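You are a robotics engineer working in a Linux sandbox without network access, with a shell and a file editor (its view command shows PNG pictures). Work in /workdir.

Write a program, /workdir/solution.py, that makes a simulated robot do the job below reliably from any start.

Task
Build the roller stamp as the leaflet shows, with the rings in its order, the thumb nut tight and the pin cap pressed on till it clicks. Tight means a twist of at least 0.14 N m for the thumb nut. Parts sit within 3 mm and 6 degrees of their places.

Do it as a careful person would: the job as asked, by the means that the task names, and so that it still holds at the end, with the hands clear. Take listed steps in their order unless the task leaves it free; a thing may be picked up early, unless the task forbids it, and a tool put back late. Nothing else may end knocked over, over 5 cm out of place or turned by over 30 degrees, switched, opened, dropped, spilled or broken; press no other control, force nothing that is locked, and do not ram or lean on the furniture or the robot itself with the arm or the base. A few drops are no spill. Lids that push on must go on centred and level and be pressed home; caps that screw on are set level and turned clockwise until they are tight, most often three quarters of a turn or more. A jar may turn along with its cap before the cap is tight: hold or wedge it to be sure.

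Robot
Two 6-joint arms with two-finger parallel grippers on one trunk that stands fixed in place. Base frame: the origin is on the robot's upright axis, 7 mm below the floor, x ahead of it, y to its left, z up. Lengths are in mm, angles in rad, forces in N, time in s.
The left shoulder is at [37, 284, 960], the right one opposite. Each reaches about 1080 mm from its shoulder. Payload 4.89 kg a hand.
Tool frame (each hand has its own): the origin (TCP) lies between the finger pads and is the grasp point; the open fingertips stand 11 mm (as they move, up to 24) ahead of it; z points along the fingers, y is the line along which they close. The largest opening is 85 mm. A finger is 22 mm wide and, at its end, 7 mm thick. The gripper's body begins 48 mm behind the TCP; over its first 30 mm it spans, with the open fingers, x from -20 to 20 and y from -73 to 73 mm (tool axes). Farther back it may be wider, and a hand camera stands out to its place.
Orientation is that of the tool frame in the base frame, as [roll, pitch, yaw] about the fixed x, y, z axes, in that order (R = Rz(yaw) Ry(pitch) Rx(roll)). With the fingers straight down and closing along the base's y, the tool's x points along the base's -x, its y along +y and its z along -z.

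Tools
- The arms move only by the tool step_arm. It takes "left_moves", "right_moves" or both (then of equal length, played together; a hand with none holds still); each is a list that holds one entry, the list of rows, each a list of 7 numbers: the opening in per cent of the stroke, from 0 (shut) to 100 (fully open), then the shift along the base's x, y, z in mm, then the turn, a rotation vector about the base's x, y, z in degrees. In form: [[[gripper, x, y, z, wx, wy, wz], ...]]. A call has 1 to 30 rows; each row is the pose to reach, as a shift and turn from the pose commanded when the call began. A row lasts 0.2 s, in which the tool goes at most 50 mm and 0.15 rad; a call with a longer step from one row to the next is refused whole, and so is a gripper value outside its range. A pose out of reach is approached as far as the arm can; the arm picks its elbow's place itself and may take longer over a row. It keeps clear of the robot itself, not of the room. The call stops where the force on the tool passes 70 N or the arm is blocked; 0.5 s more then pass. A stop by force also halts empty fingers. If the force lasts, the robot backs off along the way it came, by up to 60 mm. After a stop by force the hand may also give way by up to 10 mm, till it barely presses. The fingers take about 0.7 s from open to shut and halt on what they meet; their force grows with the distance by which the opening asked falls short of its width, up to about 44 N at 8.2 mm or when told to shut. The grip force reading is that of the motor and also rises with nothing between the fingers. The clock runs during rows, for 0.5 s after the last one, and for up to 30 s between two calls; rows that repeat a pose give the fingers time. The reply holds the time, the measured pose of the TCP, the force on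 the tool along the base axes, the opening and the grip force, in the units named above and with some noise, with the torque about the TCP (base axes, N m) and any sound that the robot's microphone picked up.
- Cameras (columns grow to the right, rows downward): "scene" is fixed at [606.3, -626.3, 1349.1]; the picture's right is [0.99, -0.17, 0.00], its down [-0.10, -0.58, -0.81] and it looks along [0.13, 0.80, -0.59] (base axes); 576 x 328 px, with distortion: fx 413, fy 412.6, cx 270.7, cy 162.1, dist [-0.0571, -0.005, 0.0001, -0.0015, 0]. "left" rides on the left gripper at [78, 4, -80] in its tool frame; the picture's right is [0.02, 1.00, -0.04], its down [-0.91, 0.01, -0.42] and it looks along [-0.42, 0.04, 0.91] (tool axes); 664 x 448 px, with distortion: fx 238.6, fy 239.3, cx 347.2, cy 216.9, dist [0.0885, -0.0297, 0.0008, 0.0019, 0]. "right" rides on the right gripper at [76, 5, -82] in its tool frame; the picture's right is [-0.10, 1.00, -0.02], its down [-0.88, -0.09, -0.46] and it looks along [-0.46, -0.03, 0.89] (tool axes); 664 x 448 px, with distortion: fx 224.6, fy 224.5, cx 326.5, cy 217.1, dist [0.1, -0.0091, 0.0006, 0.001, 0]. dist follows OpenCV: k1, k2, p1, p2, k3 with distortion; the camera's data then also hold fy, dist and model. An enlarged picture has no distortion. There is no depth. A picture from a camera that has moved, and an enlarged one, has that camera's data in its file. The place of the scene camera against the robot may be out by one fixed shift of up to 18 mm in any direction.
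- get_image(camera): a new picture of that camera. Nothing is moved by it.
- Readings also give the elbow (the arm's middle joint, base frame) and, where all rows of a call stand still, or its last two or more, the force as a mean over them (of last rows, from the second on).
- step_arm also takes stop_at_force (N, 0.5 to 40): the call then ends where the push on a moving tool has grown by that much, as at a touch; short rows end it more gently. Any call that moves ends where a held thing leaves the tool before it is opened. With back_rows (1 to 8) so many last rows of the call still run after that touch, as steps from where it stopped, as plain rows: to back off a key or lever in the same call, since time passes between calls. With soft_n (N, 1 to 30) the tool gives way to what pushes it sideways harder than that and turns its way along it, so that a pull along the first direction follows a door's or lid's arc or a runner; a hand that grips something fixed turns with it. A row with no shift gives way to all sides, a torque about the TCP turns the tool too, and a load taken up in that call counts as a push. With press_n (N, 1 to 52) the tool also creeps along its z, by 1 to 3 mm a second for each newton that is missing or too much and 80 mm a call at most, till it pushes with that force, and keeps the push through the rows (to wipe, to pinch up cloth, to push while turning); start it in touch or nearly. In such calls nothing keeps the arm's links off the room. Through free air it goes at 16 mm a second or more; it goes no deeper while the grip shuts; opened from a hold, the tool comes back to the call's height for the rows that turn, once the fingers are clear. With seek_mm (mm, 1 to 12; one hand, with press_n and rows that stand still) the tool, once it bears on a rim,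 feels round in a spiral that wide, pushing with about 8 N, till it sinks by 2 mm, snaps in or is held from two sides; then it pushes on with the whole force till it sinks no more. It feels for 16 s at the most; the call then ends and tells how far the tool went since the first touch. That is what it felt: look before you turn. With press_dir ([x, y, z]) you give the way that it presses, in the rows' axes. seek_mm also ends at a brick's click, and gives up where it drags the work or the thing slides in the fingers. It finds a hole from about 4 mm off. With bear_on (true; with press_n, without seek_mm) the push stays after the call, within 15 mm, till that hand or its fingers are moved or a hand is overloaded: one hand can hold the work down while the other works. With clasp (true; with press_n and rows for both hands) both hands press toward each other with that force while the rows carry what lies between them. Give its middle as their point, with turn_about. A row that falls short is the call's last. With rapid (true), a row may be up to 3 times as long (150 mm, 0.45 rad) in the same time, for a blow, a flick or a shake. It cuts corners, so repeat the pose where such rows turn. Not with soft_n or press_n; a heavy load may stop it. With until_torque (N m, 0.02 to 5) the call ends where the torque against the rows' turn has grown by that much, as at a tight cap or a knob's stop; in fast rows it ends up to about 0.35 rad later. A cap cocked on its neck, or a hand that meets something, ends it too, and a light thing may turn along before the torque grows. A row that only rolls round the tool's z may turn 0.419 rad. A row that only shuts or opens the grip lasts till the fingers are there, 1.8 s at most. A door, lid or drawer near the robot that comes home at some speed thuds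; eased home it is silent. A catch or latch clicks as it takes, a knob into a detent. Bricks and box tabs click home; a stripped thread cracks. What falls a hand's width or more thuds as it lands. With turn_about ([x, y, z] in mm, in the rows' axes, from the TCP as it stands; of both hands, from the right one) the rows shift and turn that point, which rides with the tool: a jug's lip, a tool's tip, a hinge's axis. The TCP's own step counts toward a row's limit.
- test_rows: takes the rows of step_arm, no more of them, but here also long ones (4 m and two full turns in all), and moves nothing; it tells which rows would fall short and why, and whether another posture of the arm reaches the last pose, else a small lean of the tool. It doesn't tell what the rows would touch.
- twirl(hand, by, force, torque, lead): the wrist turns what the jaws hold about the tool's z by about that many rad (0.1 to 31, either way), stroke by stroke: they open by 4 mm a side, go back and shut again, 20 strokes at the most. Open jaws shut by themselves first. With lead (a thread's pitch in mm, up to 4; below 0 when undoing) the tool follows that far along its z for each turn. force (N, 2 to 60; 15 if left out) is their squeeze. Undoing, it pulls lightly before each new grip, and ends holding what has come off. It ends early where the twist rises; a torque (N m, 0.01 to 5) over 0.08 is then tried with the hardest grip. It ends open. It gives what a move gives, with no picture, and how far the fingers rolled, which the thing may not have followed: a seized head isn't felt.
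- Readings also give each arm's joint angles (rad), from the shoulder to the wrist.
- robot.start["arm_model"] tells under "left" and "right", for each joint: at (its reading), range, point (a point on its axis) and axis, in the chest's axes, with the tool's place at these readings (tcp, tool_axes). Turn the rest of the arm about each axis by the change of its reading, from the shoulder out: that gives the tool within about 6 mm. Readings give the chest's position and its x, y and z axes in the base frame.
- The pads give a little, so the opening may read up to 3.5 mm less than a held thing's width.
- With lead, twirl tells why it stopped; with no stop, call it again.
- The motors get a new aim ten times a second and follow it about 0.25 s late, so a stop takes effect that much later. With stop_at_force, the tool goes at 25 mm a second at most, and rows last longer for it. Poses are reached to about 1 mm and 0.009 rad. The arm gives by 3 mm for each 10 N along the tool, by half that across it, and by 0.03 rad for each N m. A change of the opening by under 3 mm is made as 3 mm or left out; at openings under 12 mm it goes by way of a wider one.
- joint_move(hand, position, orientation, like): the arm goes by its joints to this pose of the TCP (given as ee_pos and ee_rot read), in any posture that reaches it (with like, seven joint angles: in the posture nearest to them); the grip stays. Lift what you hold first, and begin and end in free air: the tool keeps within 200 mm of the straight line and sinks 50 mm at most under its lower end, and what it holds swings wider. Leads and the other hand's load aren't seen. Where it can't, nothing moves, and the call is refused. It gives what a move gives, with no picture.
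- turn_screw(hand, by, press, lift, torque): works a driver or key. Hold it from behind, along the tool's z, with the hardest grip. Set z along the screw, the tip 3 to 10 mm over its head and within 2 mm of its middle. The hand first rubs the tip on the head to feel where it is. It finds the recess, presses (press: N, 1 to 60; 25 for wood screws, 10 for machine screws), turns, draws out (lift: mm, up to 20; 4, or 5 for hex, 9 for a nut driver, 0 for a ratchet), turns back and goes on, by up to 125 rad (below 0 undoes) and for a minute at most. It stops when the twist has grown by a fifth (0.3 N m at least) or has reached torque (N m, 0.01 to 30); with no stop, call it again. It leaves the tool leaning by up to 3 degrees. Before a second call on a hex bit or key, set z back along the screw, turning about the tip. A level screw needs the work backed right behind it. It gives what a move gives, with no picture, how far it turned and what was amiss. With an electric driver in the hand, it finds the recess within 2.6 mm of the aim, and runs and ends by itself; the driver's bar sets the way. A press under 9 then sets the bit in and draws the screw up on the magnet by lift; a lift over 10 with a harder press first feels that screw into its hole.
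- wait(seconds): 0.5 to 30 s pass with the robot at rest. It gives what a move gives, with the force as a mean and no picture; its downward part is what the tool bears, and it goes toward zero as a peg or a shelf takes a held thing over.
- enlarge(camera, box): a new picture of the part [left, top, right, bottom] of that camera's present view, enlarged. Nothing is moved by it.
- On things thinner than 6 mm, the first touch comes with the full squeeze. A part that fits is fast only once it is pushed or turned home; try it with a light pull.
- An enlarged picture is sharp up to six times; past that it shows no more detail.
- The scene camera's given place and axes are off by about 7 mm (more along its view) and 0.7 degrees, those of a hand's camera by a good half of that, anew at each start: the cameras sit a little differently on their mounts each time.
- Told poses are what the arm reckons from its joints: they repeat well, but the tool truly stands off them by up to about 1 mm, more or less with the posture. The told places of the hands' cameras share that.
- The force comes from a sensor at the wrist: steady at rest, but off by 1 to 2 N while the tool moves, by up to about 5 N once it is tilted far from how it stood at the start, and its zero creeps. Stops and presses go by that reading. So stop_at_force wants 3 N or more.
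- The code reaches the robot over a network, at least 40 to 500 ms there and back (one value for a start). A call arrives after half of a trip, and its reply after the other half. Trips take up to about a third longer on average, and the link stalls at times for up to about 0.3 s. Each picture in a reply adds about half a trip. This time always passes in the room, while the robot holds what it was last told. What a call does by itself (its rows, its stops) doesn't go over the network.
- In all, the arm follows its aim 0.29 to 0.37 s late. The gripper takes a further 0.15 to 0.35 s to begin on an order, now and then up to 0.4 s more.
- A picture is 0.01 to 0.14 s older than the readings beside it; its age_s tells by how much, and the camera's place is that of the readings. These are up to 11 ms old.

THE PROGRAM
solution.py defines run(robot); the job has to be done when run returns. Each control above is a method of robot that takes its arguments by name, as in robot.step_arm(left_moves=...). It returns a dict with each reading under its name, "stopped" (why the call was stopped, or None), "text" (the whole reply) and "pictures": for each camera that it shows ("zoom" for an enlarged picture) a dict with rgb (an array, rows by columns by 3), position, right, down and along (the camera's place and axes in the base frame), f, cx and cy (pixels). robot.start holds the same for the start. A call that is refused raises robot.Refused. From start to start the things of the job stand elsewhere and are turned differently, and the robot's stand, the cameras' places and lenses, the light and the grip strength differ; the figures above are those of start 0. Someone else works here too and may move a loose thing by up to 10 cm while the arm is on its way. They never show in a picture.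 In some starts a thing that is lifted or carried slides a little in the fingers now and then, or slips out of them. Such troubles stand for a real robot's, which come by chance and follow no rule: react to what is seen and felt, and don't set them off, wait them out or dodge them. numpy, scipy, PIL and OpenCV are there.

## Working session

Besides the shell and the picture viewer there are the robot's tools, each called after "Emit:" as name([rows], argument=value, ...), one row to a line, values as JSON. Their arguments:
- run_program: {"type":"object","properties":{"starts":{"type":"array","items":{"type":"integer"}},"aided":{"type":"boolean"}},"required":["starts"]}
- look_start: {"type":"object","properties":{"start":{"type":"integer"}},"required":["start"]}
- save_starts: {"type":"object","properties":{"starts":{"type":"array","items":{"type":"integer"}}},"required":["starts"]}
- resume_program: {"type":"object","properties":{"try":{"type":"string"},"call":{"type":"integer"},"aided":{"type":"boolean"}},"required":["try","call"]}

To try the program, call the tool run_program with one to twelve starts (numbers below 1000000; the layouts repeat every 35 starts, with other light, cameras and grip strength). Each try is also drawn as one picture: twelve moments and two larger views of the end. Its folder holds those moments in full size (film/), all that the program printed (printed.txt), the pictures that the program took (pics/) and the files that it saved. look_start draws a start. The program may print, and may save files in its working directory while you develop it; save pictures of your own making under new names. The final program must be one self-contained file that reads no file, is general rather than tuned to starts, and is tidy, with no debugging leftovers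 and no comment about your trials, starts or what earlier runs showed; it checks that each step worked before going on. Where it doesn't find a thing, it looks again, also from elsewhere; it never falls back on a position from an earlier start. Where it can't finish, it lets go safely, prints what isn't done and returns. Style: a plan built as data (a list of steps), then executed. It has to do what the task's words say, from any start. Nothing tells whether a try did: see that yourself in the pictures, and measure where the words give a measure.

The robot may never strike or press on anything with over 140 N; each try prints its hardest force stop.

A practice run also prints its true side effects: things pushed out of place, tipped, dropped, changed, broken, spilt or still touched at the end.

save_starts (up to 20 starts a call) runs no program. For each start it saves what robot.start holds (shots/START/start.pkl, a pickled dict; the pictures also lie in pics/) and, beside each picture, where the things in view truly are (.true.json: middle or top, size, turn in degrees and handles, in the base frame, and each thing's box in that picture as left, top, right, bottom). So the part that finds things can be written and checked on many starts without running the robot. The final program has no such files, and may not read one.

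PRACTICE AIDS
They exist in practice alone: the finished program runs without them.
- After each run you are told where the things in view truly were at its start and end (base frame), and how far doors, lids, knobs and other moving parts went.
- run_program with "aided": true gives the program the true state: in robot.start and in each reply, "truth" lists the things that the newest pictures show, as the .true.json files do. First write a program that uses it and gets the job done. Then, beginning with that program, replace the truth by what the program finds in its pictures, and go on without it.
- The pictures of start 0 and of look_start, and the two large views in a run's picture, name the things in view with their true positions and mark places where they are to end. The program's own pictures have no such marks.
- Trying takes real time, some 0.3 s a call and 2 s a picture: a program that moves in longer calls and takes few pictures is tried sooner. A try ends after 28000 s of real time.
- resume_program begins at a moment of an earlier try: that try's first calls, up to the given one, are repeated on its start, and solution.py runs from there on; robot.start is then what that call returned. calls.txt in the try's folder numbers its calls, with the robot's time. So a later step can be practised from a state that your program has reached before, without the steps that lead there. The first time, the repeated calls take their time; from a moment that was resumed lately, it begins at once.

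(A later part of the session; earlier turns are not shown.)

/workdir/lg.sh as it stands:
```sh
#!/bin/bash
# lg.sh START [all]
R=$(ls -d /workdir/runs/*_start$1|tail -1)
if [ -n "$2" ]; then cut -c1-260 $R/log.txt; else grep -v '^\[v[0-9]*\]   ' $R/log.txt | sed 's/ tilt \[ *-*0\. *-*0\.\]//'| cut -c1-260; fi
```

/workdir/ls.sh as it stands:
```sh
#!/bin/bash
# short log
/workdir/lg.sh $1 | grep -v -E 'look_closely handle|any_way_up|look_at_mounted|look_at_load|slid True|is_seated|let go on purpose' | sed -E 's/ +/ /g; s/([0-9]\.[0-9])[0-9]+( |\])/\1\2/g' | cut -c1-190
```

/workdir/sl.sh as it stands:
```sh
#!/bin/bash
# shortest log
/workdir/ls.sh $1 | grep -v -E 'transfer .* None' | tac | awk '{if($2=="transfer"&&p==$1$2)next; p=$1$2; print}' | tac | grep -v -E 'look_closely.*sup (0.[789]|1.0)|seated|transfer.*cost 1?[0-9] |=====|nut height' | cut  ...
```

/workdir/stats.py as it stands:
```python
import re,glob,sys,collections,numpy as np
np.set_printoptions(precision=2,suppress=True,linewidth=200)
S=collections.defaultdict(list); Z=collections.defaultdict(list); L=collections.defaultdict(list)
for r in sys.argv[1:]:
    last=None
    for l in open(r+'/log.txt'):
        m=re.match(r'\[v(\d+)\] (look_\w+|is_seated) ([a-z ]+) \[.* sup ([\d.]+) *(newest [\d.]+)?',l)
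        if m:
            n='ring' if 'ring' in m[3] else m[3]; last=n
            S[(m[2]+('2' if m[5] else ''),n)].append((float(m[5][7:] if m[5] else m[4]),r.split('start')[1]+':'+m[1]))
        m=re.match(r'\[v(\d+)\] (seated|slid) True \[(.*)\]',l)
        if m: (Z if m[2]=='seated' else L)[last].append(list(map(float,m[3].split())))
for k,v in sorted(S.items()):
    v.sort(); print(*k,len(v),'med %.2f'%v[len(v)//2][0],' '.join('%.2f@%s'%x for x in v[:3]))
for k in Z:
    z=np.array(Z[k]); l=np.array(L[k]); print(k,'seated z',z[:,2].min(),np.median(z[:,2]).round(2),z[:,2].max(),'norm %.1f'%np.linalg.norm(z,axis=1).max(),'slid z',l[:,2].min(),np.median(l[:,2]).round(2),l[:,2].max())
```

```bash
cd /workdir; cp -r src src_v3; for s in 152 155 166 167 168 170 171 172 174; do echo "--- $s"; ./sl.sh $s | grep -v -E 'stock|PRINT The|transfer|twist|look_closely.*newest 0.[6-9]' | cut -c1-140; done; python stats.py runs/030* | awk 'NF<12 || /seated z/ {print}' | cut -c1-100; ./lg.sh 168 all | grep -B16 -m1 'slipped out' | cut -c1-180
```

```text
--- 152
[v80] MOVED leaflet [1115.0, -156.0, 868.0] [1174.0, 265.0, 868.0] call 358 hand at 208
[v81] MOVED leaflet [1174.0, 265.0, 868.0] [1115.0, -156.0, 868.0] call 360 hand at 352
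[v81] MOVED leaflet [1115.0, -156.0, 868.0] [1174.0, 265.0, 868.0] call 360 hand at 209
[v81] MOVED leaflet [1174.0, 265.0, 868.0] [1115.0, -156.0, 868.0] call 361 hand at 359
[v81] MOVED leaflet [1115.0, -156.0, 868.0] [1174.0, 265.0, 868.0] call 361 hand at 222
[v82] MOVED leaflet [1174.0, 265.0, 868.0] [1115.0, -156.0, 868.0] call 363 hand at 359
[v82] MOVED leaflet [1115.0, -156.0, 868.0] [1174.0, 265.0, 868.0] call 363 hand at 222
[v82] MOVED leaflet [1174.0, 265.0, 868.0] [1115.0, -156.0, 868.0] call 364 hand at 356
[v82] MOVED leaflet [1115.0, -156.0, 868.0] [1174.0, 265.0, 868.0] call 364 hand at 217
[v82] MOVED leaflet [1174.0, 265.0, 868.0] [1115.0, -156.0, 868.0] call 365 hand at 551
--- 155
[v26] MOVED pin cap [692.0, -61.0, 750.0] [706.0, -66.0, 750.0] call 87 hand at 51
[v26] PRINT Setback in the step 'put ring 1 on the hub': the right hand was stopped: stopped in row 2 (right hand): the held thing left the 
[v36] inspect blue ring spot [684. -60. 764.1] score 0.9 middle [683.2 -55.6 757.0] tilt 19.5 foot 742.8 TRUE [684. -56.] z [740.0, 774.0] y
[v45] MOVED leaflet [1076.0, -163.0, 883.0] [1130.0, 279.0, 883.0] call 163 hand at 213
[v45] MOVED leaflet [1130.0, 279.0, 883.0] [1076.0, -163.0, 883.0] call 164 hand at 347
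[v45] MOVED leaflet [1076.0, -163.0, 883.0] [1130.0, 279.0, 883.0] call 164 hand at 219
[v46] MOVED leaflet [1130.0, 279.0, 883.0] [1076.0, -163.0, 883.0] call 166 hand at 346
[v46] MOVED leaflet [1076.0, -163.0, 883.0] [1130.0, 279.0, 883.0] call 166 hand at 218
[v46] MOVED leaflet [1130.0, 279.0, 883.0] [1076.0, -163.0, 883.0] call 167 hand at 360
[v46] MOVED leaflet [1076.0, -163.0, 883.0] [1130.0, 279.0, 883.0] call 167 hand at 240
[v47] MOVED leaflet [1130.0, 279.0, 883.0] [1076.0, -163.0, 883.0] call 169 hand at 360
[v47] MOVED leaflet [1076.0, -163.0, 883.0] [1130.0, 279.0, 883.0] call 169 hand at 240
[v47] MOVED leaflet [1130.0, 279.0, 883.0] [1076.0, -163.0, 883.0] call 170 hand at 356
[v47] MOVED leaflet [1076.0, -163.0, 883.0] [1130.0, 279.0, 883.0] call 170 hand at 233
[v47] MOVED leaflet [1130.0, 279.0, 883.0] [1076.0, -163.0, 883.0] call 171 hand at 404
[v54] MOVED yellow ring [846.0, -31.0, 749.0] [872.0, -82.0, 749.0] call 207 hand at 73
[v55] look_closely yellow ring [859.1 -36.2 742.2] yaw 40.9 sup 0.0 TRUE [873. -86.] z [743.0, 755.0] yaw -162.0
[v55] PRINT Setback in the step 'put ring 3 on the hub': the yellow ring is no longer where it was.
[v55] MOVED yellow ring [873.0, -86.0, 749.0] [879.0, -97.0, 749.0] call 209 hand at 95
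[v63] inspect yellow ring spot [873. -93. 758.1] score 0.8 middle [879.1 -97.5 748.0] tilt 0.0 foot 742.1 TRUE [879. -97.] z [743.0, 755.0] 
[v68] slid False [0.4 0.0 4.7]
[v89] MOVED leaflet [1076.0, -163.0, 883.0] [1130.0, 279.0, 883.0] call 341 hand at 378
[v89] MOVED leaflet [1130.0, 279.0, 883.0] [1076.0, -163.0, 883.0] call 342 hand at 426
[v89] MOVED leaflet [1076.0, -163.0, 883.0] [1130.0, 279.0, 883.0] call 342 hand at 373
[v89] MOVED leaflet [1130.0, 279.0, 883.0] [1076.0, -163.0, 883.0] call 343 hand at 481
[v121] inspect pin cap spot [705. -66. 752.1] score 0.6 middle [705.6 -66.3 749.6] tilt 0.0 foot 742.1 TRUE [706. -67.] z [743.0, 758.0] yaw
--- 166
[v7] MOVED leaflet [1045.0, 453.0, 863.0] [1056.0, 8.0, 863.0] call 16 hand at 332
[v19] look_closely hub [881.7 9.9 738.4] yaw 9.1 sup 0.6 newest 0.3 TRUE [882. 11.] z [738.0, 786.0] yaw 129.0
[v19] PRINT Setback in the step 'put the hub on the axle': the hub is no longer where it was.
[v20] MOVED leaflet [1056.0, 8.0, 863.0] [1045.0, 453.0, 863.0] call 63 hand at 338
[v20] MOVED leaflet [1045.0, 453.0, 863.0] [1056.0, 8.0, 863.0] call 63 hand at 331
[v27] inspect hub spot [873. 12. 753.2] score 0.8 middle [883.7 10.4 761.4] tilt 0.0 foot 737.4 TRUE [882. 11.] z [738.0, 786.0] yaw 129.0
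[v43] MOVED leaflet [1056.0, 8.0, 863.0] [1045.0, 453.0, 863.0] call 157 hand at 285
[v43] MOVED leaflet [1045.0, 453.0, 863.0] [1056.0, 8.0, 863.0] call 158 hand at 423
[v43] MOVED leaflet [1056.0, 8.0, 863.0] [1045.0, 453.0, 863.0] call 158 hand at 287
[v44] MOVED leaflet [1045.0, 453.0, 863.0] [1056.0, 8.0, 863.0] call 160 hand at 433
[v44] MOVED leaflet [1056.0, 8.0, 863.0] [1045.0, 453.0, 863.0] call 160 hand at 301
[v45] MOVED leaflet [1045.0, 453.0, 863.0] [1056.0, 8.0, 863.0] call 162 hand at 432
[v45] MOVED leaflet [1056.0, 8.0, 863.0] [1045.0, 453.0, 863.0] call 162 hand at 302
[v45] MOVED leaflet [1045.0, 453.0, 863.0] [1056.0, 8.0, 863.0] call 163 hand at 433
[v45] MOVED leaflet [1056.0, 8.0, 863.0] [1045.0, 453.0, 863.0] call 163 hand at 302
[v45] MOVED leaflet [1045.0, 453.0, 863.0] [1056.0, 8.0, 863.0] call 164 hand at 433
[v45] MOVED leaflet [1056.0, 8.0, 863.0] [1045.0, 453.0, 863.0] call 164 hand at 302
[v45] MOVED leaflet [1045.0, 453.0, 863.0] [1056.0, 8.0, 863.0] call 165 hand at 427
[v45] MOVED leaflet [1056.0, 8.0, 863.0] [1045.0, 453.0, 863.0] call 165 hand at 293
[v45] MOVED leaflet [1045.0, 453.0, 863.0] [1056.0, 8.0, 863.0] call 166 hand at 466
[v76] SETBACK in slide_on the right hand was stopped: stopped in row 1 (right hand): the held thing left the tool; the commanded pose is now
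[v76] PRINT Setback in the step 'set the thumb nut on the thread': the right hand was stopped: stopped in row 1 (right hand): the held thing
[v97] MOVED leaflet [1056.0, 8.0, 863.0] [1045.0, 453.0, 863.0] call 401 hand at 222
[v97] MOVED leaflet [1045.0, 453.0, 863.0] [1056.0, 8.0, 863.0] call 402 hand at 348
[v97] MOVED leaflet [1056.0, 8.0, 863.0] [1045.0, 453.0, 863.0] call 402 hand at 226
[v98] MOVED leaflet [1045.0, 453.0, 863.0] [1056.0, 8.0, 863.0] call 404 hand at 359
[v98] MOVED leaflet [1056.0, 8.0, 863.0] [1045.0, 453.0, 863.0] call 404 hand at 242
[v99] MOVED leaflet [1045.0, 453.0, 863.0] [1056.0, 8.0, 863.0] call 406 hand at 359
[v99] MOVED leaflet [1056.0, 8.0, 863.0] [1045.0, 453.0, 863.0] call 406 hand at 243
[v99] MOVED leaflet [1045.0, 453.0, 863.0] [1056.0, 8.0, 863.0] call 407 hand at 359
[v99] MOVED leaflet [1056.0, 8.0, 863.0] [1045.0, 453.0, 863.0] call 407 hand at 243
[v99] MOVED leaflet [1045.0, 453.0, 863.0] [1056.0, 8.0, 863.0] call 408 hand at 354
[v99] MOVED leaflet [1056.0, 8.0, 863.0] [1045.0, 453.0, 863.0] call 408 hand at 236
[v99] MOVED leaflet [1045.0, 453.0, 863.0] [1056.0, 8.0, 863.0] call 409 hand at 468
--- 167
[v7] MOVED leaflet [1066.0, 101.0, 862.0] [1020.0, 543.0, 862.0] call 16 hand at 293
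[v8] MOVED leaflet [1020.0, 543.0, 862.0] [1066.0, 101.0, 862.0] call 18 hand at 578
[v84] MOVED leaflet [1066.0, 101.0, 862.0] [1020.0, 543.0, 862.0] call 354 hand at 429
[v84] MOVED leaflet [1020.0, 543.0, 862.0] [1066.0, 101.0, 862.0] call 355 hand at 444
[v84] MOVED leaflet [1066.0, 101.0, 862.0] [1020.0, 543.0, 862.0] call 355 hand at 431
[v85] MOVED leaflet [1020.0, 543.0, 862.0] [1066.0, 101.0, 862.0] call 357 hand at 453
[v85] MOVED leaflet [1066.0, 101.0, 862.0] [1020.0, 543.0, 862.0] call 357 hand at 440
[v86] MOVED leaflet [1020.0, 543.0, 862.0] [1066.0, 101.0, 862.0] call 359 hand at 453
[v86] MOVED leaflet [1066.0, 101.0, 862.0] [1020.0, 543.0, 862.0] call 359 hand at 440
[v86] MOVED leaflet [1020.0, 543.0, 862.0] [1066.0, 101.0, 862.0] call 360 hand at 448
[v86] MOVED leaflet [1066.0, 101.0, 862.0] [1020.0, 543.0, 862.0] call 360 hand at 435
[v86] MOVED leaflet [1020.0, 543.0, 862.0] [1066.0, 101.0, 862.0] call 361 hand at 565
--- 168
[v8] MOVED leaflet [1046.0, 345.0, 869.0] [1050.0, -100.0, 869.0] call 18 hand at 440
[v8] MOVED leaflet [1050.0, -100.0, 869.0] [1046.0, 345.0, 869.0] call 18 hand at 363
[v10] MOVED leaflet [1046.0, 345.0, 869.0] [1050.0, -100.0, 869.0] call 24 hand at 532
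[v29] SETBACK in slide_on the part slipped out of the fingers support 0.949
[v29] PRINT Setback in the step 'put ring 1 on the hub': the part slipped out of the fingers.
[v32] MOVED leaflet [1050.0, -100.0, 869.0] [1046.0, 345.0, 869.0] call 108 hand at 412
[v33] MOVED leaflet [1046.0, 345.0, 869.0] [1050.0, -100.0, 869.0] call 110 hand at 439
[v33] MOVED leaflet [1050.0, -100.0, 869.0] [1046.0, 345.0, 869.0] call 110 hand at 362
[v35] MOVED leaflet [1046.0, 345.0, 869.0] [1050.0, -100.0, 869.0] call 116 hand at 533
[v39] inspect blue ring spot [ 627. -183. 791.] score 0.8 middle [ 627.4 -181.5 795.6] tilt 24.2 foot 780.5 TRUE [ 627. -182.] z [780.0, 812
[v43] PRINT Setback in the step 'put ring 1 on the hub': the right hand was stopped: stopped in row 6 (right hand): the held thing left the 
[v46] MOVED leaflet [1050.0, -100.0, 869.0] [1046.0, 345.0, 869.0] call 169 hand at 447
[v47] MOVED leaflet [1046.0, 345.0, 869.0] [1050.0, -100.0, 869.0] call 171 hand at 439
[v47] MOVED leaflet [1050.0, -100.0, 869.0] [1046.0, 345.0, 869.0] call 171 hand at 393
[v49] MOVED leaflet [1046.0, 345.0, 869.0] [1050.0, -100.0, 869.0] call 177 hand at 532
[v53] inspect blue ring spot [ 753. -195. 755.] score 0.8 middle [ 757.2 -198.5 744.5] tilt 0.0 foot 739.0 TRUE [ 757. -199.] z [739.0, 750.
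[v109] PRINT Setback in the step 'put the ink roller on the pin': the left hand was stopped: stopped in row 10 (left hand): the held thing l
[v112] MOVED leaflet [1050.0, -100.0, 869.0] [1046.0, 345.0, 869.0] call 455 hand at 413
[v113] MOVED leaflet [1046.0, 345.0, 869.0] [1050.0, -100.0, 869.0] call 457 hand at 439
[v113] MOVED leaflet [1050.0, -100.0, 869.0] [1046.0, 345.0, 869.0] call 457 hand at 361
[v115] MOVED leaflet [1046.0, 345.0, 869.0] [1050.0, -100.0, 869.0] call 463 hand at 532
[v117] MOVED leaflet [1050.0, -100.0, 869.0] [1046.0, 345.0, 869.0] call 468 hand at 361
[v119] inspect ink roller spot [645. -75. 761.] score 0.6 middle [645.3 -77.5 764.3] tilt 0.0 foot 739.2 TRUE [646. -76.] z [739.0, 790.0] y
[v119] MOVED leaflet [1046.0, 345.0, 869.0] [1050.0, -100.0, 869.0] call 475 hand at 582
[v126] MOVED leaflet [1050.0, -100.0, 869.0] [1046.0, 345.0, 869.0] call 505 hand at 213
[v126] MOVED leaflet [1046.0, 345.0, 869.0] [1050.0, -100.0, 869.0] call 506 hand at 360
[v126] MOVED leaflet [1050.0, -100.0, 869.0] [1046.0, 345.0, 869.0] call 506 hand at 218
[v127] MOVED leaflet [1046.0, 345.0, 869.0] [1050.0, -100.0, 869.0] call 508 hand at 371
[v127] MOVED leaflet [1050.0, -100.0, 869.0] [1046.0, 345.0, 869.0] call 508 hand at 236
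[v128] MOVED leaflet [1046.0, 345.0, 869.0] [1050.0, -100.0, 869.0] call 510 hand at 372
[v128] MOVED leaflet [1050.0, -100.0, 869.0] [1046.0, 345.0, 869.0] call 510 hand at 236
[v128] MOVED leaflet [1046.0, 345.0, 869.0] [1050.0, -100.0, 869.0] call 511 hand at 368
[v128] MOVED leaflet [1050.0, -100.0, 869.0] [1046.0, 345.0, 869.0] call 511 hand at 230
[v128] MOVED leaflet [1046.0, 345.0, 869.0] [1050.0, -100.0, 869.0] call 512 hand at 541
--- 170
[v7] MOVED leaflet [1082.0, 137.0, 874.0] [1030.0, 586.0, 874.0] call 16 hand at 293
[v8] MOVED leaflet [1030.0, 586.0, 874.0] [1082.0, 137.0, 874.0] call 18 hand at 617
[v17] MOVED leaflet [1082.0, 137.0, 874.0] [1030.0, 586.0, 874.0] call 53 hand at 329
[v17] MOVED leaflet [1030.0, 586.0, 874.0] [1082.0, 137.0, 874.0] call 54 hand at 415
[v17] MOVED leaflet [1082.0, 137.0, 874.0] [1030.0, 586.0, 874.0] call 54 hand at 331
[v18] MOVED leaflet [1030.0, 586.0, 874.0] [1082.0, 137.0, 874.0] call 56 hand at 414
[v18] MOVED leaflet [1082.0, 137.0, 874.0] [1030.0, 586.0, 874.0] call 56 hand at 330
[v18] MOVED leaflet [1030.0, 586.0, 874.0] [1082.0, 137.0, 874.0] call 57 hand at 421
[v18] MOVED leaflet [1082.0, 137.0, 874.0] [1030.0, 586.0, 874.0] call 57 hand at 340
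[v19] MOVED leaflet [1030.0, 586.0, 874.0] [1082.0, 137.0, 874.0] call 59 hand at 423
[v19] MOVED leaflet [1082.0, 137.0, 874.0] [1030.0, 586.0, 874.0] call 59 hand at 340
[v19] MOVED leaflet [1030.0, 586.0, 874.0] [1082.0, 137.0, 874.0] call 60 hand at 421
[v19] MOVED leaflet [1082.0, 137.0, 874.0] [1030.0, 586.0, 874.0] call 60 hand at 339
[v19] MOVED leaflet [1030.0, 586.0, 874.0] [1082.0, 137.0, 874.0] call 61 hand at 423
[v19] MOVED leaflet [1082.0, 137.0, 874.0] [1030.0, 586.0, 874.0] call 61 hand at 341
[v19] MOVED leaflet [1030.0, 586.0, 874.0] [1082.0, 137.0, 874.0] call 62 hand at 423
[v19] MOVED leaflet [1082.0, 137.0, 874.0] [1030.0, 586.0, 874.0] call 62 hand at 341
[v19] MOVED leaflet [1030.0, 586.0, 874.0] [1082.0, 137.0, 874.0] call 63 hand at 419
[v19] MOVED leaflet [1082.0, 137.0, 874.0] [1030.0, 586.0, 874.0] call 63 hand at 336
[v19] MOVED leaflet [1030.0, 586.0, 874.0] [1082.0, 137.0, 874.0] call 64 hand at 645
[v26] MOVED leaflet [1082.0, 137.0, 874.0] [1030.0, 586.0, 874.0] call 92 hand at 283
[v26] MOVED leaflet [1030.0, 586.0, 874.0] [1082.0, 137.0, 874.0] call 93 hand at 439
[v26] MOVED leaflet [1082.0, 137.0, 874.0] [1030.0, 586.0, 874.0] call 93 hand at 286
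[v26] MOVED leaflet [1030.0, 586.0, 874.0] [1082.0, 137.0, 874.0] call 94 hand at 443
[v26] MOVED leaflet [1082.0, 137.0, 874.0] [1030.0, 586.0, 874.0] call 94 hand at 292
[v26] MOVED leaflet [1030.0, 586.0, 874.0] [1082.0, 137.0, 874.0] call 95 hand at 443
[v26] MOVED leaflet [1082.0, 137.0, 874.0] [1030.0, 586.0, 874.0] call 95 hand at 292
[v26] MOVED leaflet [1030.0, 586.0, 874.0] [1082.0, 137.0, 874.0] call 96 hand at 435
[v26] MOVED leaflet [1082.0, 137.0, 874.0] [1030.0, 586.0, 874.0] call 96 hand at 279
[v26] MOVED leaflet [1030.0, 586.0, 874.0] [1082.0, 137.0, 874.0] call 97 hand at 435
[v26] MOVED leaflet [1082.0, 137.0, 874.0] [1030.0, 586.0, 874.0] call 97 hand at 279
[v26] MOVED leaflet [1030.0, 586.0, 874.0] [1082.0, 137.0, 874.0] call 98 hand at 433
[v26] MOVED leaflet [1082.0, 137.0, 874.0] [1030.0, 586.0, 874.0] call 98 hand at 276
[v26] MOVED leaflet [1030.0, 586.0, 874.0] [1082.0, 137.0, 874.0] call 99 hand at 431
[v26] MOVED leaflet [1082.0, 137.0, 874.0] [1030.0, 586.0, 874.0] call 99 hand at 272
[v27] MOVED leaflet [1030.0, 586.0, 874.0] [1082.0, 137.0, 874.0] call 101 hand at 441
[v27] MOVED leaflet [1082.0, 137.0, 874.0] [1030.0, 586.0, 874.0] call 101 hand at 288
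[v28] MOVED leaflet [1030.0, 586.0, 874.0] [1082.0, 137.0, 874.0] call 103 hand at 441
[v28] MOVED leaflet [1082.0, 137.0, 874.0] [1030.0, 586.0, 874.0] call 103 hand at 288
[v28] MOVED leaflet [1030.0, 586.0, 874.0] [1082.0, 137.0, 874.0] call 104 hand at 436
[v28] MOVED leaflet [1082.0, 137.0, 874.0] [1030.0, 586.0, 874.0] call 104 hand at 280
[v28] MOVED leaflet [1030.0, 586.0, 874.0] [1082.0, 137.0, 874.0] call 105 hand at 628
[v47] MOVED leaflet [1082.0, 137.0, 874.0] [1030.0, 586.0, 874.0] call 174 hand at 225
[v47] MOVED leaflet [1030.0, 586.0, 874.0] [1082.0, 137.0, 874.0] call 175 hand at 337
[v47] MOVED leaflet [1082.0, 137.0, 874.0] [1030.0, 586.0, 874.0] call 175 hand at 227
[v48] MOVED leaflet [1030.0, 586.0, 874.0] [1082.0, 137.0, 874.0] call 177 hand at 337
[v48] MOVED leaflet [1082.0, 137.0, 874.0] [1030.0, 586.0, 874.0] call 177 hand at 228
[v48] MOVED leaflet [1030.0, 586.0, 874.0] [1082.0, 137.0, 874.0] call 178 hand at 350
[v48] MOVED leaflet [1082.0, 137.0, 874.0] [1030.0, 586.0, 874.0] call 178 hand at 247
< truncated lines 173-177 >
...] MOVED leaflet [1030.0, 586.0, 874.0] [1082.0, 137.0, 874.0] call 182 hand at 634
[v54] MOVED leaflet [1082.0, 137.0, 874.0] [1030.0, 586.0, 874.0] call 201 hand at 178
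[v54] MOVED leaflet [1030.0, 586.0, 874.0] [1082.0, 137.0, 874.0] call 202 hand at 444
[v54] MOVED leaflet [1082.0, 137.0, 874.0] [1030.0, 586.0, 874.0] call 202 hand at 184
[v55] MOVED leaflet [1030.0, 586.0, 874.0] [1082.0, 137.0, 874.0] call 204 hand at 454
[v55] MOVED leaflet [1082.0, 137.0, 874.0] [1030.0, 586.0, 874.0] call 204 hand at 207
[v56] MOVED leaflet [1030.0, 586.0, 874.0] [1082.0, 137.0, 874.0] call 206 hand at 453
[v56] MOVED leaflet [1082.0, 137.0, 874.0] [1030.0, 586.0, 874.0] call 206 hand at 206
[v56] MOVED leaflet [1030.0, 586.0, 874.0] [1082.0, 137.0, 874.0] call 207 hand at 452
[v56] MOVED leaflet [1082.0, 137.0, 874.0] [1030.0, 586.0, 874.0] call 207 hand at 207
[v56] MOVED leaflet [1030.0, 586.0, 874.0] [1082.0, 137.0, 874.0] call 208 hand at 452
[v56] MOVED leaflet [1082.0, 137.0, 874.0] [1030.0, 586.0, 874.0] call 208 hand at 207
[v56] MOVED leaflet [1030.0, 586.0, 874.0] [1082.0, 137.0, 874.0] call 209 hand at 447
[v56] MOVED leaflet [1082.0, 137.0, 874.0] [1030.0, 586.0, 874.0] call 209 hand at 195
[v56] MOVED leaflet [1030.0, 586.0, 874.0] [1082.0, 137.0, 874.0] call 210 hand at 607
--- 171
[v7] MOVED leaflet [1119.0, 462.0, 877.0] [1105.0, -54.0, 877.0] call 16 hand at 390
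[v14] MOVED leaflet [1105.0, -54.0, 877.0] [1119.0, 462.0, 877.0] call 35 hand at 278
[v14] MOVED leaflet [1119.0, 462.0, 877.0] [1105.0, -54.0, 877.0] call 36 hand at 419
[v14] MOVED leaflet [1105.0, -54.0, 877.0] [1119.0, 462.0, 877.0] call 36 hand at 284
[v15] MOVED leaflet [1119.0, 462.0, 877.0] [1105.0, -54.0, 877.0] call 38 hand at 419
[v15] MOVED leaflet [1105.0, -54.0, 877.0] [1119.0, 462.0, 877.0] call 38 hand at 283
[v15] MOVED leaflet [1119.0, 462.0, 877.0] [1105.0, -54.0, 877.0] call 39 hand at 430
[v15] MOVED leaflet [1105.0, -54.0, 877.0] [1119.0, 462.0, 877.0] call 39 hand at 298
[v16] MOVED leaflet [1119.0, 462.0, 877.0] [1105.0, -54.0, 877.0] call 41 hand at 430
[v16] MOVED leaflet [1105.0, -54.0, 877.0] [1119.0, 462.0, 877.0] call 41 hand at 298
[v16] MOVED leaflet [1119.0, 462.0, 877.0] [1105.0, -54.0, 877.0] call 42 hand at 427
[v16] MOVED leaflet [1105.0, -54.0, 877.0] [1119.0, 462.0, 877.0] call 42 hand at 293
[v16] MOVED leaflet [1119.0, 462.0, 877.0] [1105.0, -54.0, 877.0] call 43 hand at 462
[v16] MOVED leaflet [1105.0, -54.0, 877.0] [1119.0, 462.0, 877.0] call 43 hand at 326
[v16] MOVED leaflet [1119.0, 462.0, 877.0] [1105.0, -54.0, 877.0] call 44 hand at 460
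[v16] MOVED leaflet [1105.0, -54.0, 877.0] [1119.0, 462.0, 877.0] call 44 hand at 324
[v16] MOVED leaflet [1119.0, 462.0, 877.0] [1105.0, -54.0, 877.0] call 45 hand at 574
[v85] MOVED leaflet [1105.0, -54.0, 877.0] [1119.0, 462.0, 877.0] call 376 hand at 422
[v87] MOVED leaflet [1119.0, 462.0, 877.0] [1105.0, -54.0, 877.0] call 384 hand at 520
--- 172
[v8] MOVED leaflet [1061.0, 408.0, 875.0] [1075.0, -60.0, 875.0] call 18 hand at 495
[v24] MOVED leaflet [1075.0, -60.0, 875.0] [1061.0, 408.0, 875.0] call 80 hand at 200
[v24] MOVED leaflet [1061.0, 408.0, 875.0] [1075.0, -60.0, 875.0] call 81 hand at 403
[v24] MOVED leaflet [1075.0, -60.0, 875.0] [1061.0, 408.0, 875.0] call 81 hand at 204
[v25] MOVED leaflet [1061.0, 408.0, 875.0] [1075.0, -60.0, 875.0] call 83 hand at 402
[v25] MOVED leaflet [1075.0, -60.0, 875.0] [1061.0, 408.0, 875.0] call 83 hand at 207
[v25] MOVED leaflet [1061.0, 408.0, 875.0] [1075.0, -60.0, 875.0] call 84 hand at 412
[v25] MOVED leaflet [1075.0, -60.0, 875.0] [1061.0, 408.0, 875.0] call 84 hand at 225
[v26] MOVED leaflet [1061.0, 408.0, 875.0] [1075.0, -60.0, 875.0] call 86 hand at 412
[v26] MOVED leaflet [1075.0, -60.0, 875.0] [1061.0, 408.0, 875.0] call 86 hand at 225
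[v26] MOVED leaflet [1061.0, 408.0, 875.0] [1075.0, -60.0, 875.0] call 87 hand at 412
[v26] MOVED leaflet [1075.0, -60.0, 875.0] [1061.0, 408.0, 875.0] call 87 hand at 225
[v26] MOVED leaflet [1061.0, 408.0, 875.0] [1075.0, -60.0, 875.0] call 88 hand at 409
[v26] MOVED leaflet [1075.0, -60.0, 875.0] [1061.0, 408.0, 875.0] call 88 hand at 219
[v26] MOVED leaflet [1061.0, 408.0, 875.0] [1075.0, -60.0, 875.0] call 89 hand at 410
[v26] MOVED leaflet [1075.0, -60.0, 875.0] [1061.0, 408.0, 875.0] call 89 hand at 320
[v26] MOVED leaflet [1061.0, 408.0, 875.0] [1075.0, -60.0, 875.0] call 90 hand at 409
[v26] MOVED leaflet [1075.0, -60.0, 875.0] [1061.0, 408.0, 875.0] call 90 hand at 319
[v26] MOVED leaflet [1061.0, 408.0, 875.0] [1075.0, -60.0, 875.0] call 91 hand at 413
[v26] MOVED leaflet [1075.0, -60.0, 875.0] [1061.0, 408.0, 875.0] call 91 hand at 338
[v26] MOVED leaflet [1061.0, 408.0, 875.0] [1075.0, -60.0, 875.0] call 92 hand at 414
[v26] MOVED leaflet [1075.0, -60.0, 875.0] [1061.0, 408.0, 875.0] call 92 hand at 339
[v26] MOVED leaflet [1061.0, 408.0, 875.0] [1075.0, -60.0, 875.0] call 93 hand at 417
[v26] MOVED leaflet [1075.0, -60.0, 875.0] [1061.0, 408.0, 875.0] call 93 hand at 342
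[v26] MOVED leaflet [1061.0, 408.0, 875.0] [1075.0, -60.0, 875.0] call 94 hand at 417
[v26] MOVED leaflet [1075.0, -60.0, 875.0] [1061.0, 408.0, 875.0] call 94 hand at 342
[v26] MOVED leaflet [1061.0, 408.0, 875.0] [1075.0, -60.0, 875.0] call 95 hand at 410
[v26] MOVED leaflet [1075.0, -60.0, 875.0] [1061.0, 408.0, 875.0] call 95 hand at 333
[v26] MOVED leaflet [1061.0, 408.0, 875.0] [1075.0, -60.0, 875.0] call 96 hand at 409
[v26] MOVED leaflet [1075.0, -60.0, 875.0] [1061.0, 408.0, 875.0] call 96 hand at 333
[v26] MOVED leaflet [1061.0, 408.0, 875.0] [1075.0, -60.0, 875.0] call 97 hand at 408
[v26] MOVED leaflet [1075.0, -60.0, 875.0] [1061.0, 408.0, 875.0] call 97 hand at 331
[v26] MOVED leaflet [1061.0, 408.0, 875.0] [1075.0, -60.0, 875.0] call 98 hand at 405
[v26] MOVED leaflet [1075.0, -60.0, 875.0] [1061.0, 408.0, 875.0] call 98 hand at 328
[v27] MOVED leaflet [1061.0, 408.0, 875.0] [1075.0, -60.0, 875.0] call 100 hand at 415
[v27] MOVED leaflet [1075.0, -60.0, 875.0] [1061.0, 408.0, 875.0] call 100 hand at 340
[v28] MOVED leaflet [1061.0, 408.0, 875.0] [1075.0, -60.0, 875.0] call 102 hand at 415
[v28] MOVED leaflet [1075.0, -60.0, 875.0] [1061.0, 408.0, 875.0] call 102 hand at 340
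[v28] MOVED leaflet [1061.0, 408.0, 875.0] [1075.0, -60.0, 875.0] call 103 hand at 410
[v28] MOVED leaflet [1075.0, -60.0, 875.0] [1061.0, 408.0, 875.0] call 103 hand at 334
[v28] MOVED leaflet [1061.0, 408.0, 875.0] [1075.0, -60.0, 875.0] call 104 hand at 433
[v28] MOVED leaflet [1075.0, -60.0, 875.0] [1061.0, 408.0, 875.0] call 104 hand at 325
[v28] MOVED leaflet [1061.0, 408.0, 875.0] [1075.0, -60.0, 875.0] call 105 hand at 426
[v28] MOVED leaflet [1075.0, -60.0, 875.0] [1061.0, 408.0, 875.0] call 105 hand at 316
[v28] MOVED leaflet [1061.0, 408.0, 875.0] [1075.0, -60.0, 875.0] call 106 hand at 496
[v85] MOVED leaflet [1075.0, -60.0, 875.0] [1061.0, 408.0, 875.0] call 366 hand at 260
[v85] MOVED leaflet [1061.0, 408.0, 875.0] [1075.0, -60.0, 875.0] call 367 hand at 332
[v85] MOVED leaflet [1075.0, -60.0, 875.0] [1061.0, 408.0, 875.0] call 367 hand at 263
[v86] MOVED leaflet [1061.0, 408.0, 875.0] [1075.0, -60.0, 875.0] call 369 hand at 332
[v86] MOVED leaflet [1075.0, -60.0, 875.0] [1061.0, 408.0, 875.0] call 369 hand at 264
[v86] MOVED leaflet [1061.0, 408.0, 875.0] [1075.0, -60.0, 875.0] call 370 hand at 343
[v86] MOVED leaflet [1075.0, -60.0, 875.0] [1061.0, 408.0, 875.0] call 370 hand at 279
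[v87] MOVED leaflet [1061.0, 408.0, 875.0] [1075.0, -60.0, 875.0] call 372 hand at 343
[v87] MOVED leaflet [1075.0, -60.0, 875.0] [1061.0, 408.0, 875.0] call 372 hand at 279
[v87] MOVED leaflet [1061.0, 408.0, 875.0] [1075.0, -60.0, 875.0] call 373 hand at 343
[v87] MOVED leaflet [1075.0, -60.0, 875.0] [1061.0, 408.0, 875.0] call 373 hand at 279
[v87] MOVED leaflet [1061.0, 408.0, 875.0] [1075.0, -60.0, 875.0] call 374 hand at 339
[v87] MOVED leaflet [1075.0, -60.0, 875.0] [1061.0, 408.0, 875.0] call 374 hand at 273
[v87] MOVED leaflet [1061.0, 408.0, 875.0] [1075.0, -60.0, 875.0] call 375 hand at 447
[v87] MOVED leaflet [1075.0, -60.0, 875.0] [1061.0, 408.0, 875.0] call 375 hand at 268
[v87] MOVED leaflet [1061.0, 408.0, 875.0] [1075.0, -60.0, 875.0] call 376 hand at 440
[v87] MOVED leaflet [1075.0, -60.0, 875.0] [1061.0, 408.0, 875.0] call 376 hand at 256
[v87] MOVED leaflet [1061.0, 408.0, 875.0] [1075.0, -60.0, 875.0] call 377 hand at 517
--- 174
[v78] MOVED leaflet [1069.0, -132.0, 870.0] [1128.0, 347.0, 870.0] call 356 hand at 228
[v78] MOVED leaflet [1128.0, 347.0, 870.0] [1069.0, -132.0, 870.0] call 357 hand at 366
[v78] MOVED leaflet [1069.0, -132.0, 870.0] [1128.0, 347.0, 870.0] call 357 hand at 227
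[v79] MOVED leaflet [1128.0, 347.0, 870.0] [1069.0, -132.0, 870.0] call 359 hand at 366
[v79] MOVED leaflet [1069.0, -132.0, 870.0] [1128.0, 347.0, 870.0] call 359 hand at 228
[v79] MOVED leaflet [1128.0, 347.0, 870.0] [1069.0, -132.0, 870.0] call 360 hand at 373
[v79] MOVED leaflet [1069.0, -132.0, 870.0] [1128.0, 347.0, 870.0] call 360 hand at 240
[v80] MOVED leaflet [1128.0, 347.0, 870.0] [1069.0, -132.0, 870.0] call 362 hand at 371
[v80] MOVED leaflet [1069.0, -132.0, 870.0] [1128.0, 347.0, 870.0] call 362 hand at 240
[v80] MOVED leaflet [1128.0, 347.0, 870.0] [1069.0, -132.0, 870.0] call 363 hand at 373
[v80] MOVED leaflet [1069.0, -132.0, 870.0] [1128.0, 347.0, 870.0] call 363 hand at 240
[v80] MOVED leaflet [1128.0, 347.0, 870.0] [1069.0, -132.0, 870.0] call 364 hand at 371
[v80] MOVED leaflet [1069.0, -132.0, 870.0] [1128.0, 347.0, 870.0] call 364 hand at 240
[v80] MOVED leaflet [1128.0, 347.0, 870.0] [1069.0, -132.0, 870.0] call 365 hand at 372
[v80] MOVED leaflet [1069.0, -132.0, 870.0] [1128.0, 347.0, 870.0] call 365 hand at 240
[v80] MOVED leaflet [1128.0, 347.0, 870.0] [1069.0, -132.0, 870.0] call 366 hand at 366
[v80] MOVED leaflet [1069.0, -132.0, 870.0] [1128.0, 347.0, 870.0] call 366 hand at 231
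[v80] MOVED leaflet [1128.0, 347.0, 870.0] [1069.0, -132.0, 870.0] call 367 hand at 360
[v80] MOVED leaflet [1069.0, -132.0, 870.0] [1128.0, 347.0, 870.0] call 367 hand at 327
[v80] MOVED leaflet [1128.0, 347.0, 870.0] [1069.0, -132.0, 870.0] call 368 hand at 360
[v80] MOVED leaflet [1069.0, -132.0, 870.0] [1128.0, 347.0, 870.0] call 368 hand at 326
[v82] MOVED leaflet [1128.0, 347.0, 870.0] [1069.0, -132.0, 870.0] call 385 hand at 629
is_seated hub 9 med 0.94 0.82@171:24 0.87@166:36 0.94@155:24
is_seated ink roller 10 med 0.91 0.16@168:111 0.82@174:87 0.83@171:85
is_seated pin cap 9 med 0.90 0.82@168:135 0.87@152:98 0.88@155:128
is_seated ring 39 med 0.93 0.16@168:31 0.25@168:45 0.26@155:28
is_seated side disc 9 med 0.99 0.97@174:59 0.98@155:87 0.98@167:61
is_seated thumb nut 9 med 0.89 0.84@172:68 0.87@152:70 0.87@155:94
look_at_load hub 9 med 0.89 0.77@166:34 0.80@171:22 0.85@168:22
look_at_load ink roller 9 med 0.82 0.68@155:111 0.75@174:85 0.76@166:95
look_at_load pin cap 9 med 0.81 0.64@168:133 0.67@155:126 0.70@152:96
look_at_load ring 38 med 0.93 0.86@172:31 0.86@166:62 0.87@171:50
look_at_load side disc 9 med 0.94 0.88@171:57 0.89@174:57 0.92@170:59
look_at_load thumb nut 9 med 0.88 0.85@168:93 0.87@166:76 0.87@174:64
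look_at_mounted handle 45 med 0.86 0.60@172:65 0.62@172:21 0.62@172:58
look_at_mounted hub 38 med 0.94 0.73@168:71 0.78@168:64 0.79@174:35
look_at_mounted pin cap 18 med 0.91 0.82@168:137 0.85@168:139 0.87@155:130
look_at_mounted thumb nut 80 med 0.88 0.80@168:103 0.80@168:99 0.81@155:97
look_closely handle 222 med 0.71 0.54@172:53 0.55@168:30 0.57@174:65
look_closely hub 11 med 0.96 0.92@174:18 0.93@170:18 0.95@155:18
look_closely ink roller 13 med 0.94 0.91@166:91 0.92@167:78 0.92@155:107
look_closely pin cap 11 med 0.88 0.82@174:88 0.84@168:129 0.86@166:98
look_closely ring 47 med 0.95 0.07@155:55 0.90@172:48 0.92@171:46
look_closely side disc 10 med 1.00 0.99@155:81 1.00@152:15 1.00@152:57
look_closely thumb nut 9 med 0.89 0.87@155:88 0.87@166:72 0.88@170:62
look_closely2 handle 9 med 0.80 0.73@152:18 0.76@168:16 0.78@155:16
look_closely2 hub 11 med 0.94 0.38@166:19 0.83@172:19 0.87@170:19
look_closely2 ink roller 13 med 0.88 0.79@171:78 0.84@171:80 0.84@174:80
look_closely2 pin cap 11 med 0.92 0.81@168:128 0.83@168:130 0.84@167:86
look_closely2 ring 46 med 0.95 0.69@152:28 0.78@166:59 0.83@152:35
look_closely2 side disc 10 med 0.95 0.61@172:56 0.74@167:56 0.90@168:83
look_closely2 thumb nut 9 med 0.89 0.83@155:89 0.84@166:73 0.86@167:63
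hub seated z -0.32 0.7 1.21 norm 1.3 slid z -2.29 -0.93 0.7
ring seated z 0.24 0.86 1.56 norm 1.6 slid z -1.46 -0.12 1.54
side disc seated z -0.35 0.04 1.15 norm 1.3 slid z -2.09 -0.34 1.34
thumb nut seated z -1.25 0.72 1.36 norm 1.7 slid z -2.75 -1.5 2.12
ink roller seated z -0.88 -0.17 0.44 norm 1.0 slid z -2.62 -1.79 1.13
pin cap seated z 0.51 1.3 2.18 norm 2.3 slid z -1.54 0.29 2.5
[v24]   #78  l [ 81.7   0.3   0.1 -50.9   0.1   0.1  -0.2]  -> [701.4 -73.4 818.9] F [ 0.2  0.2 -0.4] Tz -0.01 w 69.2 
[v25] look_closely blue ring [701.54 -72.56 739.84] yaw 24.2 tilt [0. 0.]  sup 0.942  TRUE [702. -73.] z [739.0, 750.0] yaw -96.0
[v25]   #80  l [ 81.7   0.    0.  -54.4   0.    0.    0. ] {'stop_at_force': 5} -> [701.7 -73.7 764.7] F [-0.3  0.3  0.2] Tz 0.01 w 69.2 
[v26] look_closely blue ring [701.53 -72.65 739.9 ] yaw 24.1 tilt [0. 0.]  sup 0.949 newest 0.95 TRUE [702. -73.] z [739.0, 750.0] yaw -96.0
[v26]   #82  l [81.7 -0.2  1.  -0.1 -0.3 -0.2  0.4]  -> [701.1 -72.7 764.3] F [-0.2  0.3 -0.2] Tz 0.01 w 69.2 
[v26]   #83  l [47.6  0.   0.   0.   0.   0.   0. ]  -> [701.1 -72.7 764.4] F [-0.3  0.2  0.7] Tz 0.01 w 49.6 
[v26]   #84  l [47.6  0.   0.  42.1 -0.   0.   0. ]  -> [701.5 -72.7 806.9] F [-0.3  0.3  0.1] Tz -0.04 w 49.6 
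[v26]   #85  l [ 47.6 -26.  -50.3  -0.4   0.2  -0.  -25.6]  -> [ 676.  -122.2  806.5] F [-0.5  0.7  0.1] Tz 0.0 w 49.6 
[v26]   #86  l [47.6  0.   0.  52.5  0.  -0.  -0. ]  -> [ 675.4 -122.7  857.8] F [-0.1  0.4 -0.2] Tz -0.02 w 49.6 
[v26]   #87  l [ 47.6 -43.8 -86.6   1.2   0.   -0.1 -44. ]  -> [ 631.8 -209.4  860.1] F [-0.2  0.4 -0.8] Tz -0.01 w 49.6 
[v27] look_closely handle [ 629.42 -181.23  739.79] yaw 100.2 tilt [-0.  0.]  sup 0.795  TRUE [ 629.59 -181.3 ] z [739.0, 816.0] yaw 100.0
[v28] look_at_mounted hub [ 629.54 -181.04  748.82] yaw 14.6 tilt [-0.  0.]  sup 0.93  TRUE [ 630. -182.] z [747.0, 796.0] yaw 135.0
[v29] look_at_load blue ring [ 631.84 -209.6   835.54] yaw -45.3 tilt [-0.22  0.19]  sup 0.949 in hand [-0.03 -0.07 24.56] TRUE [ 632. -210.] z [834.0, 846.0] yaw -165.0
[v29]   #91  l [47.6 -2.2 28.5  0.   0.2  0.2 -0.1]  -> [ 629.  -180.6  859.7] F [-0.2 -0.2  0.1] Tz -0.01 w 49.6 
[v29]   #92  l [ 47.6   0.6  -0.3 -13.4  -0.3  -0.    0.4]  -> [ 629.9 -181.2  846.1] F [-0.3  0.5  0.2] Tz 0.0 w 49.6 
[v29]   #93  l [47.6  0.   0.   0.   0.   0.   0. ] {'press_n': 6, 'press_dir': [0, 0, -1]} -> [ 629.8 -181.1  838.9] F [-0.4  0.6 -0.2] Tz 0.0 w 40.4 stopped in row 6 (left hand):
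[v29] SETBACK in slide_on the part slipped out of the fingers support 0.949
```

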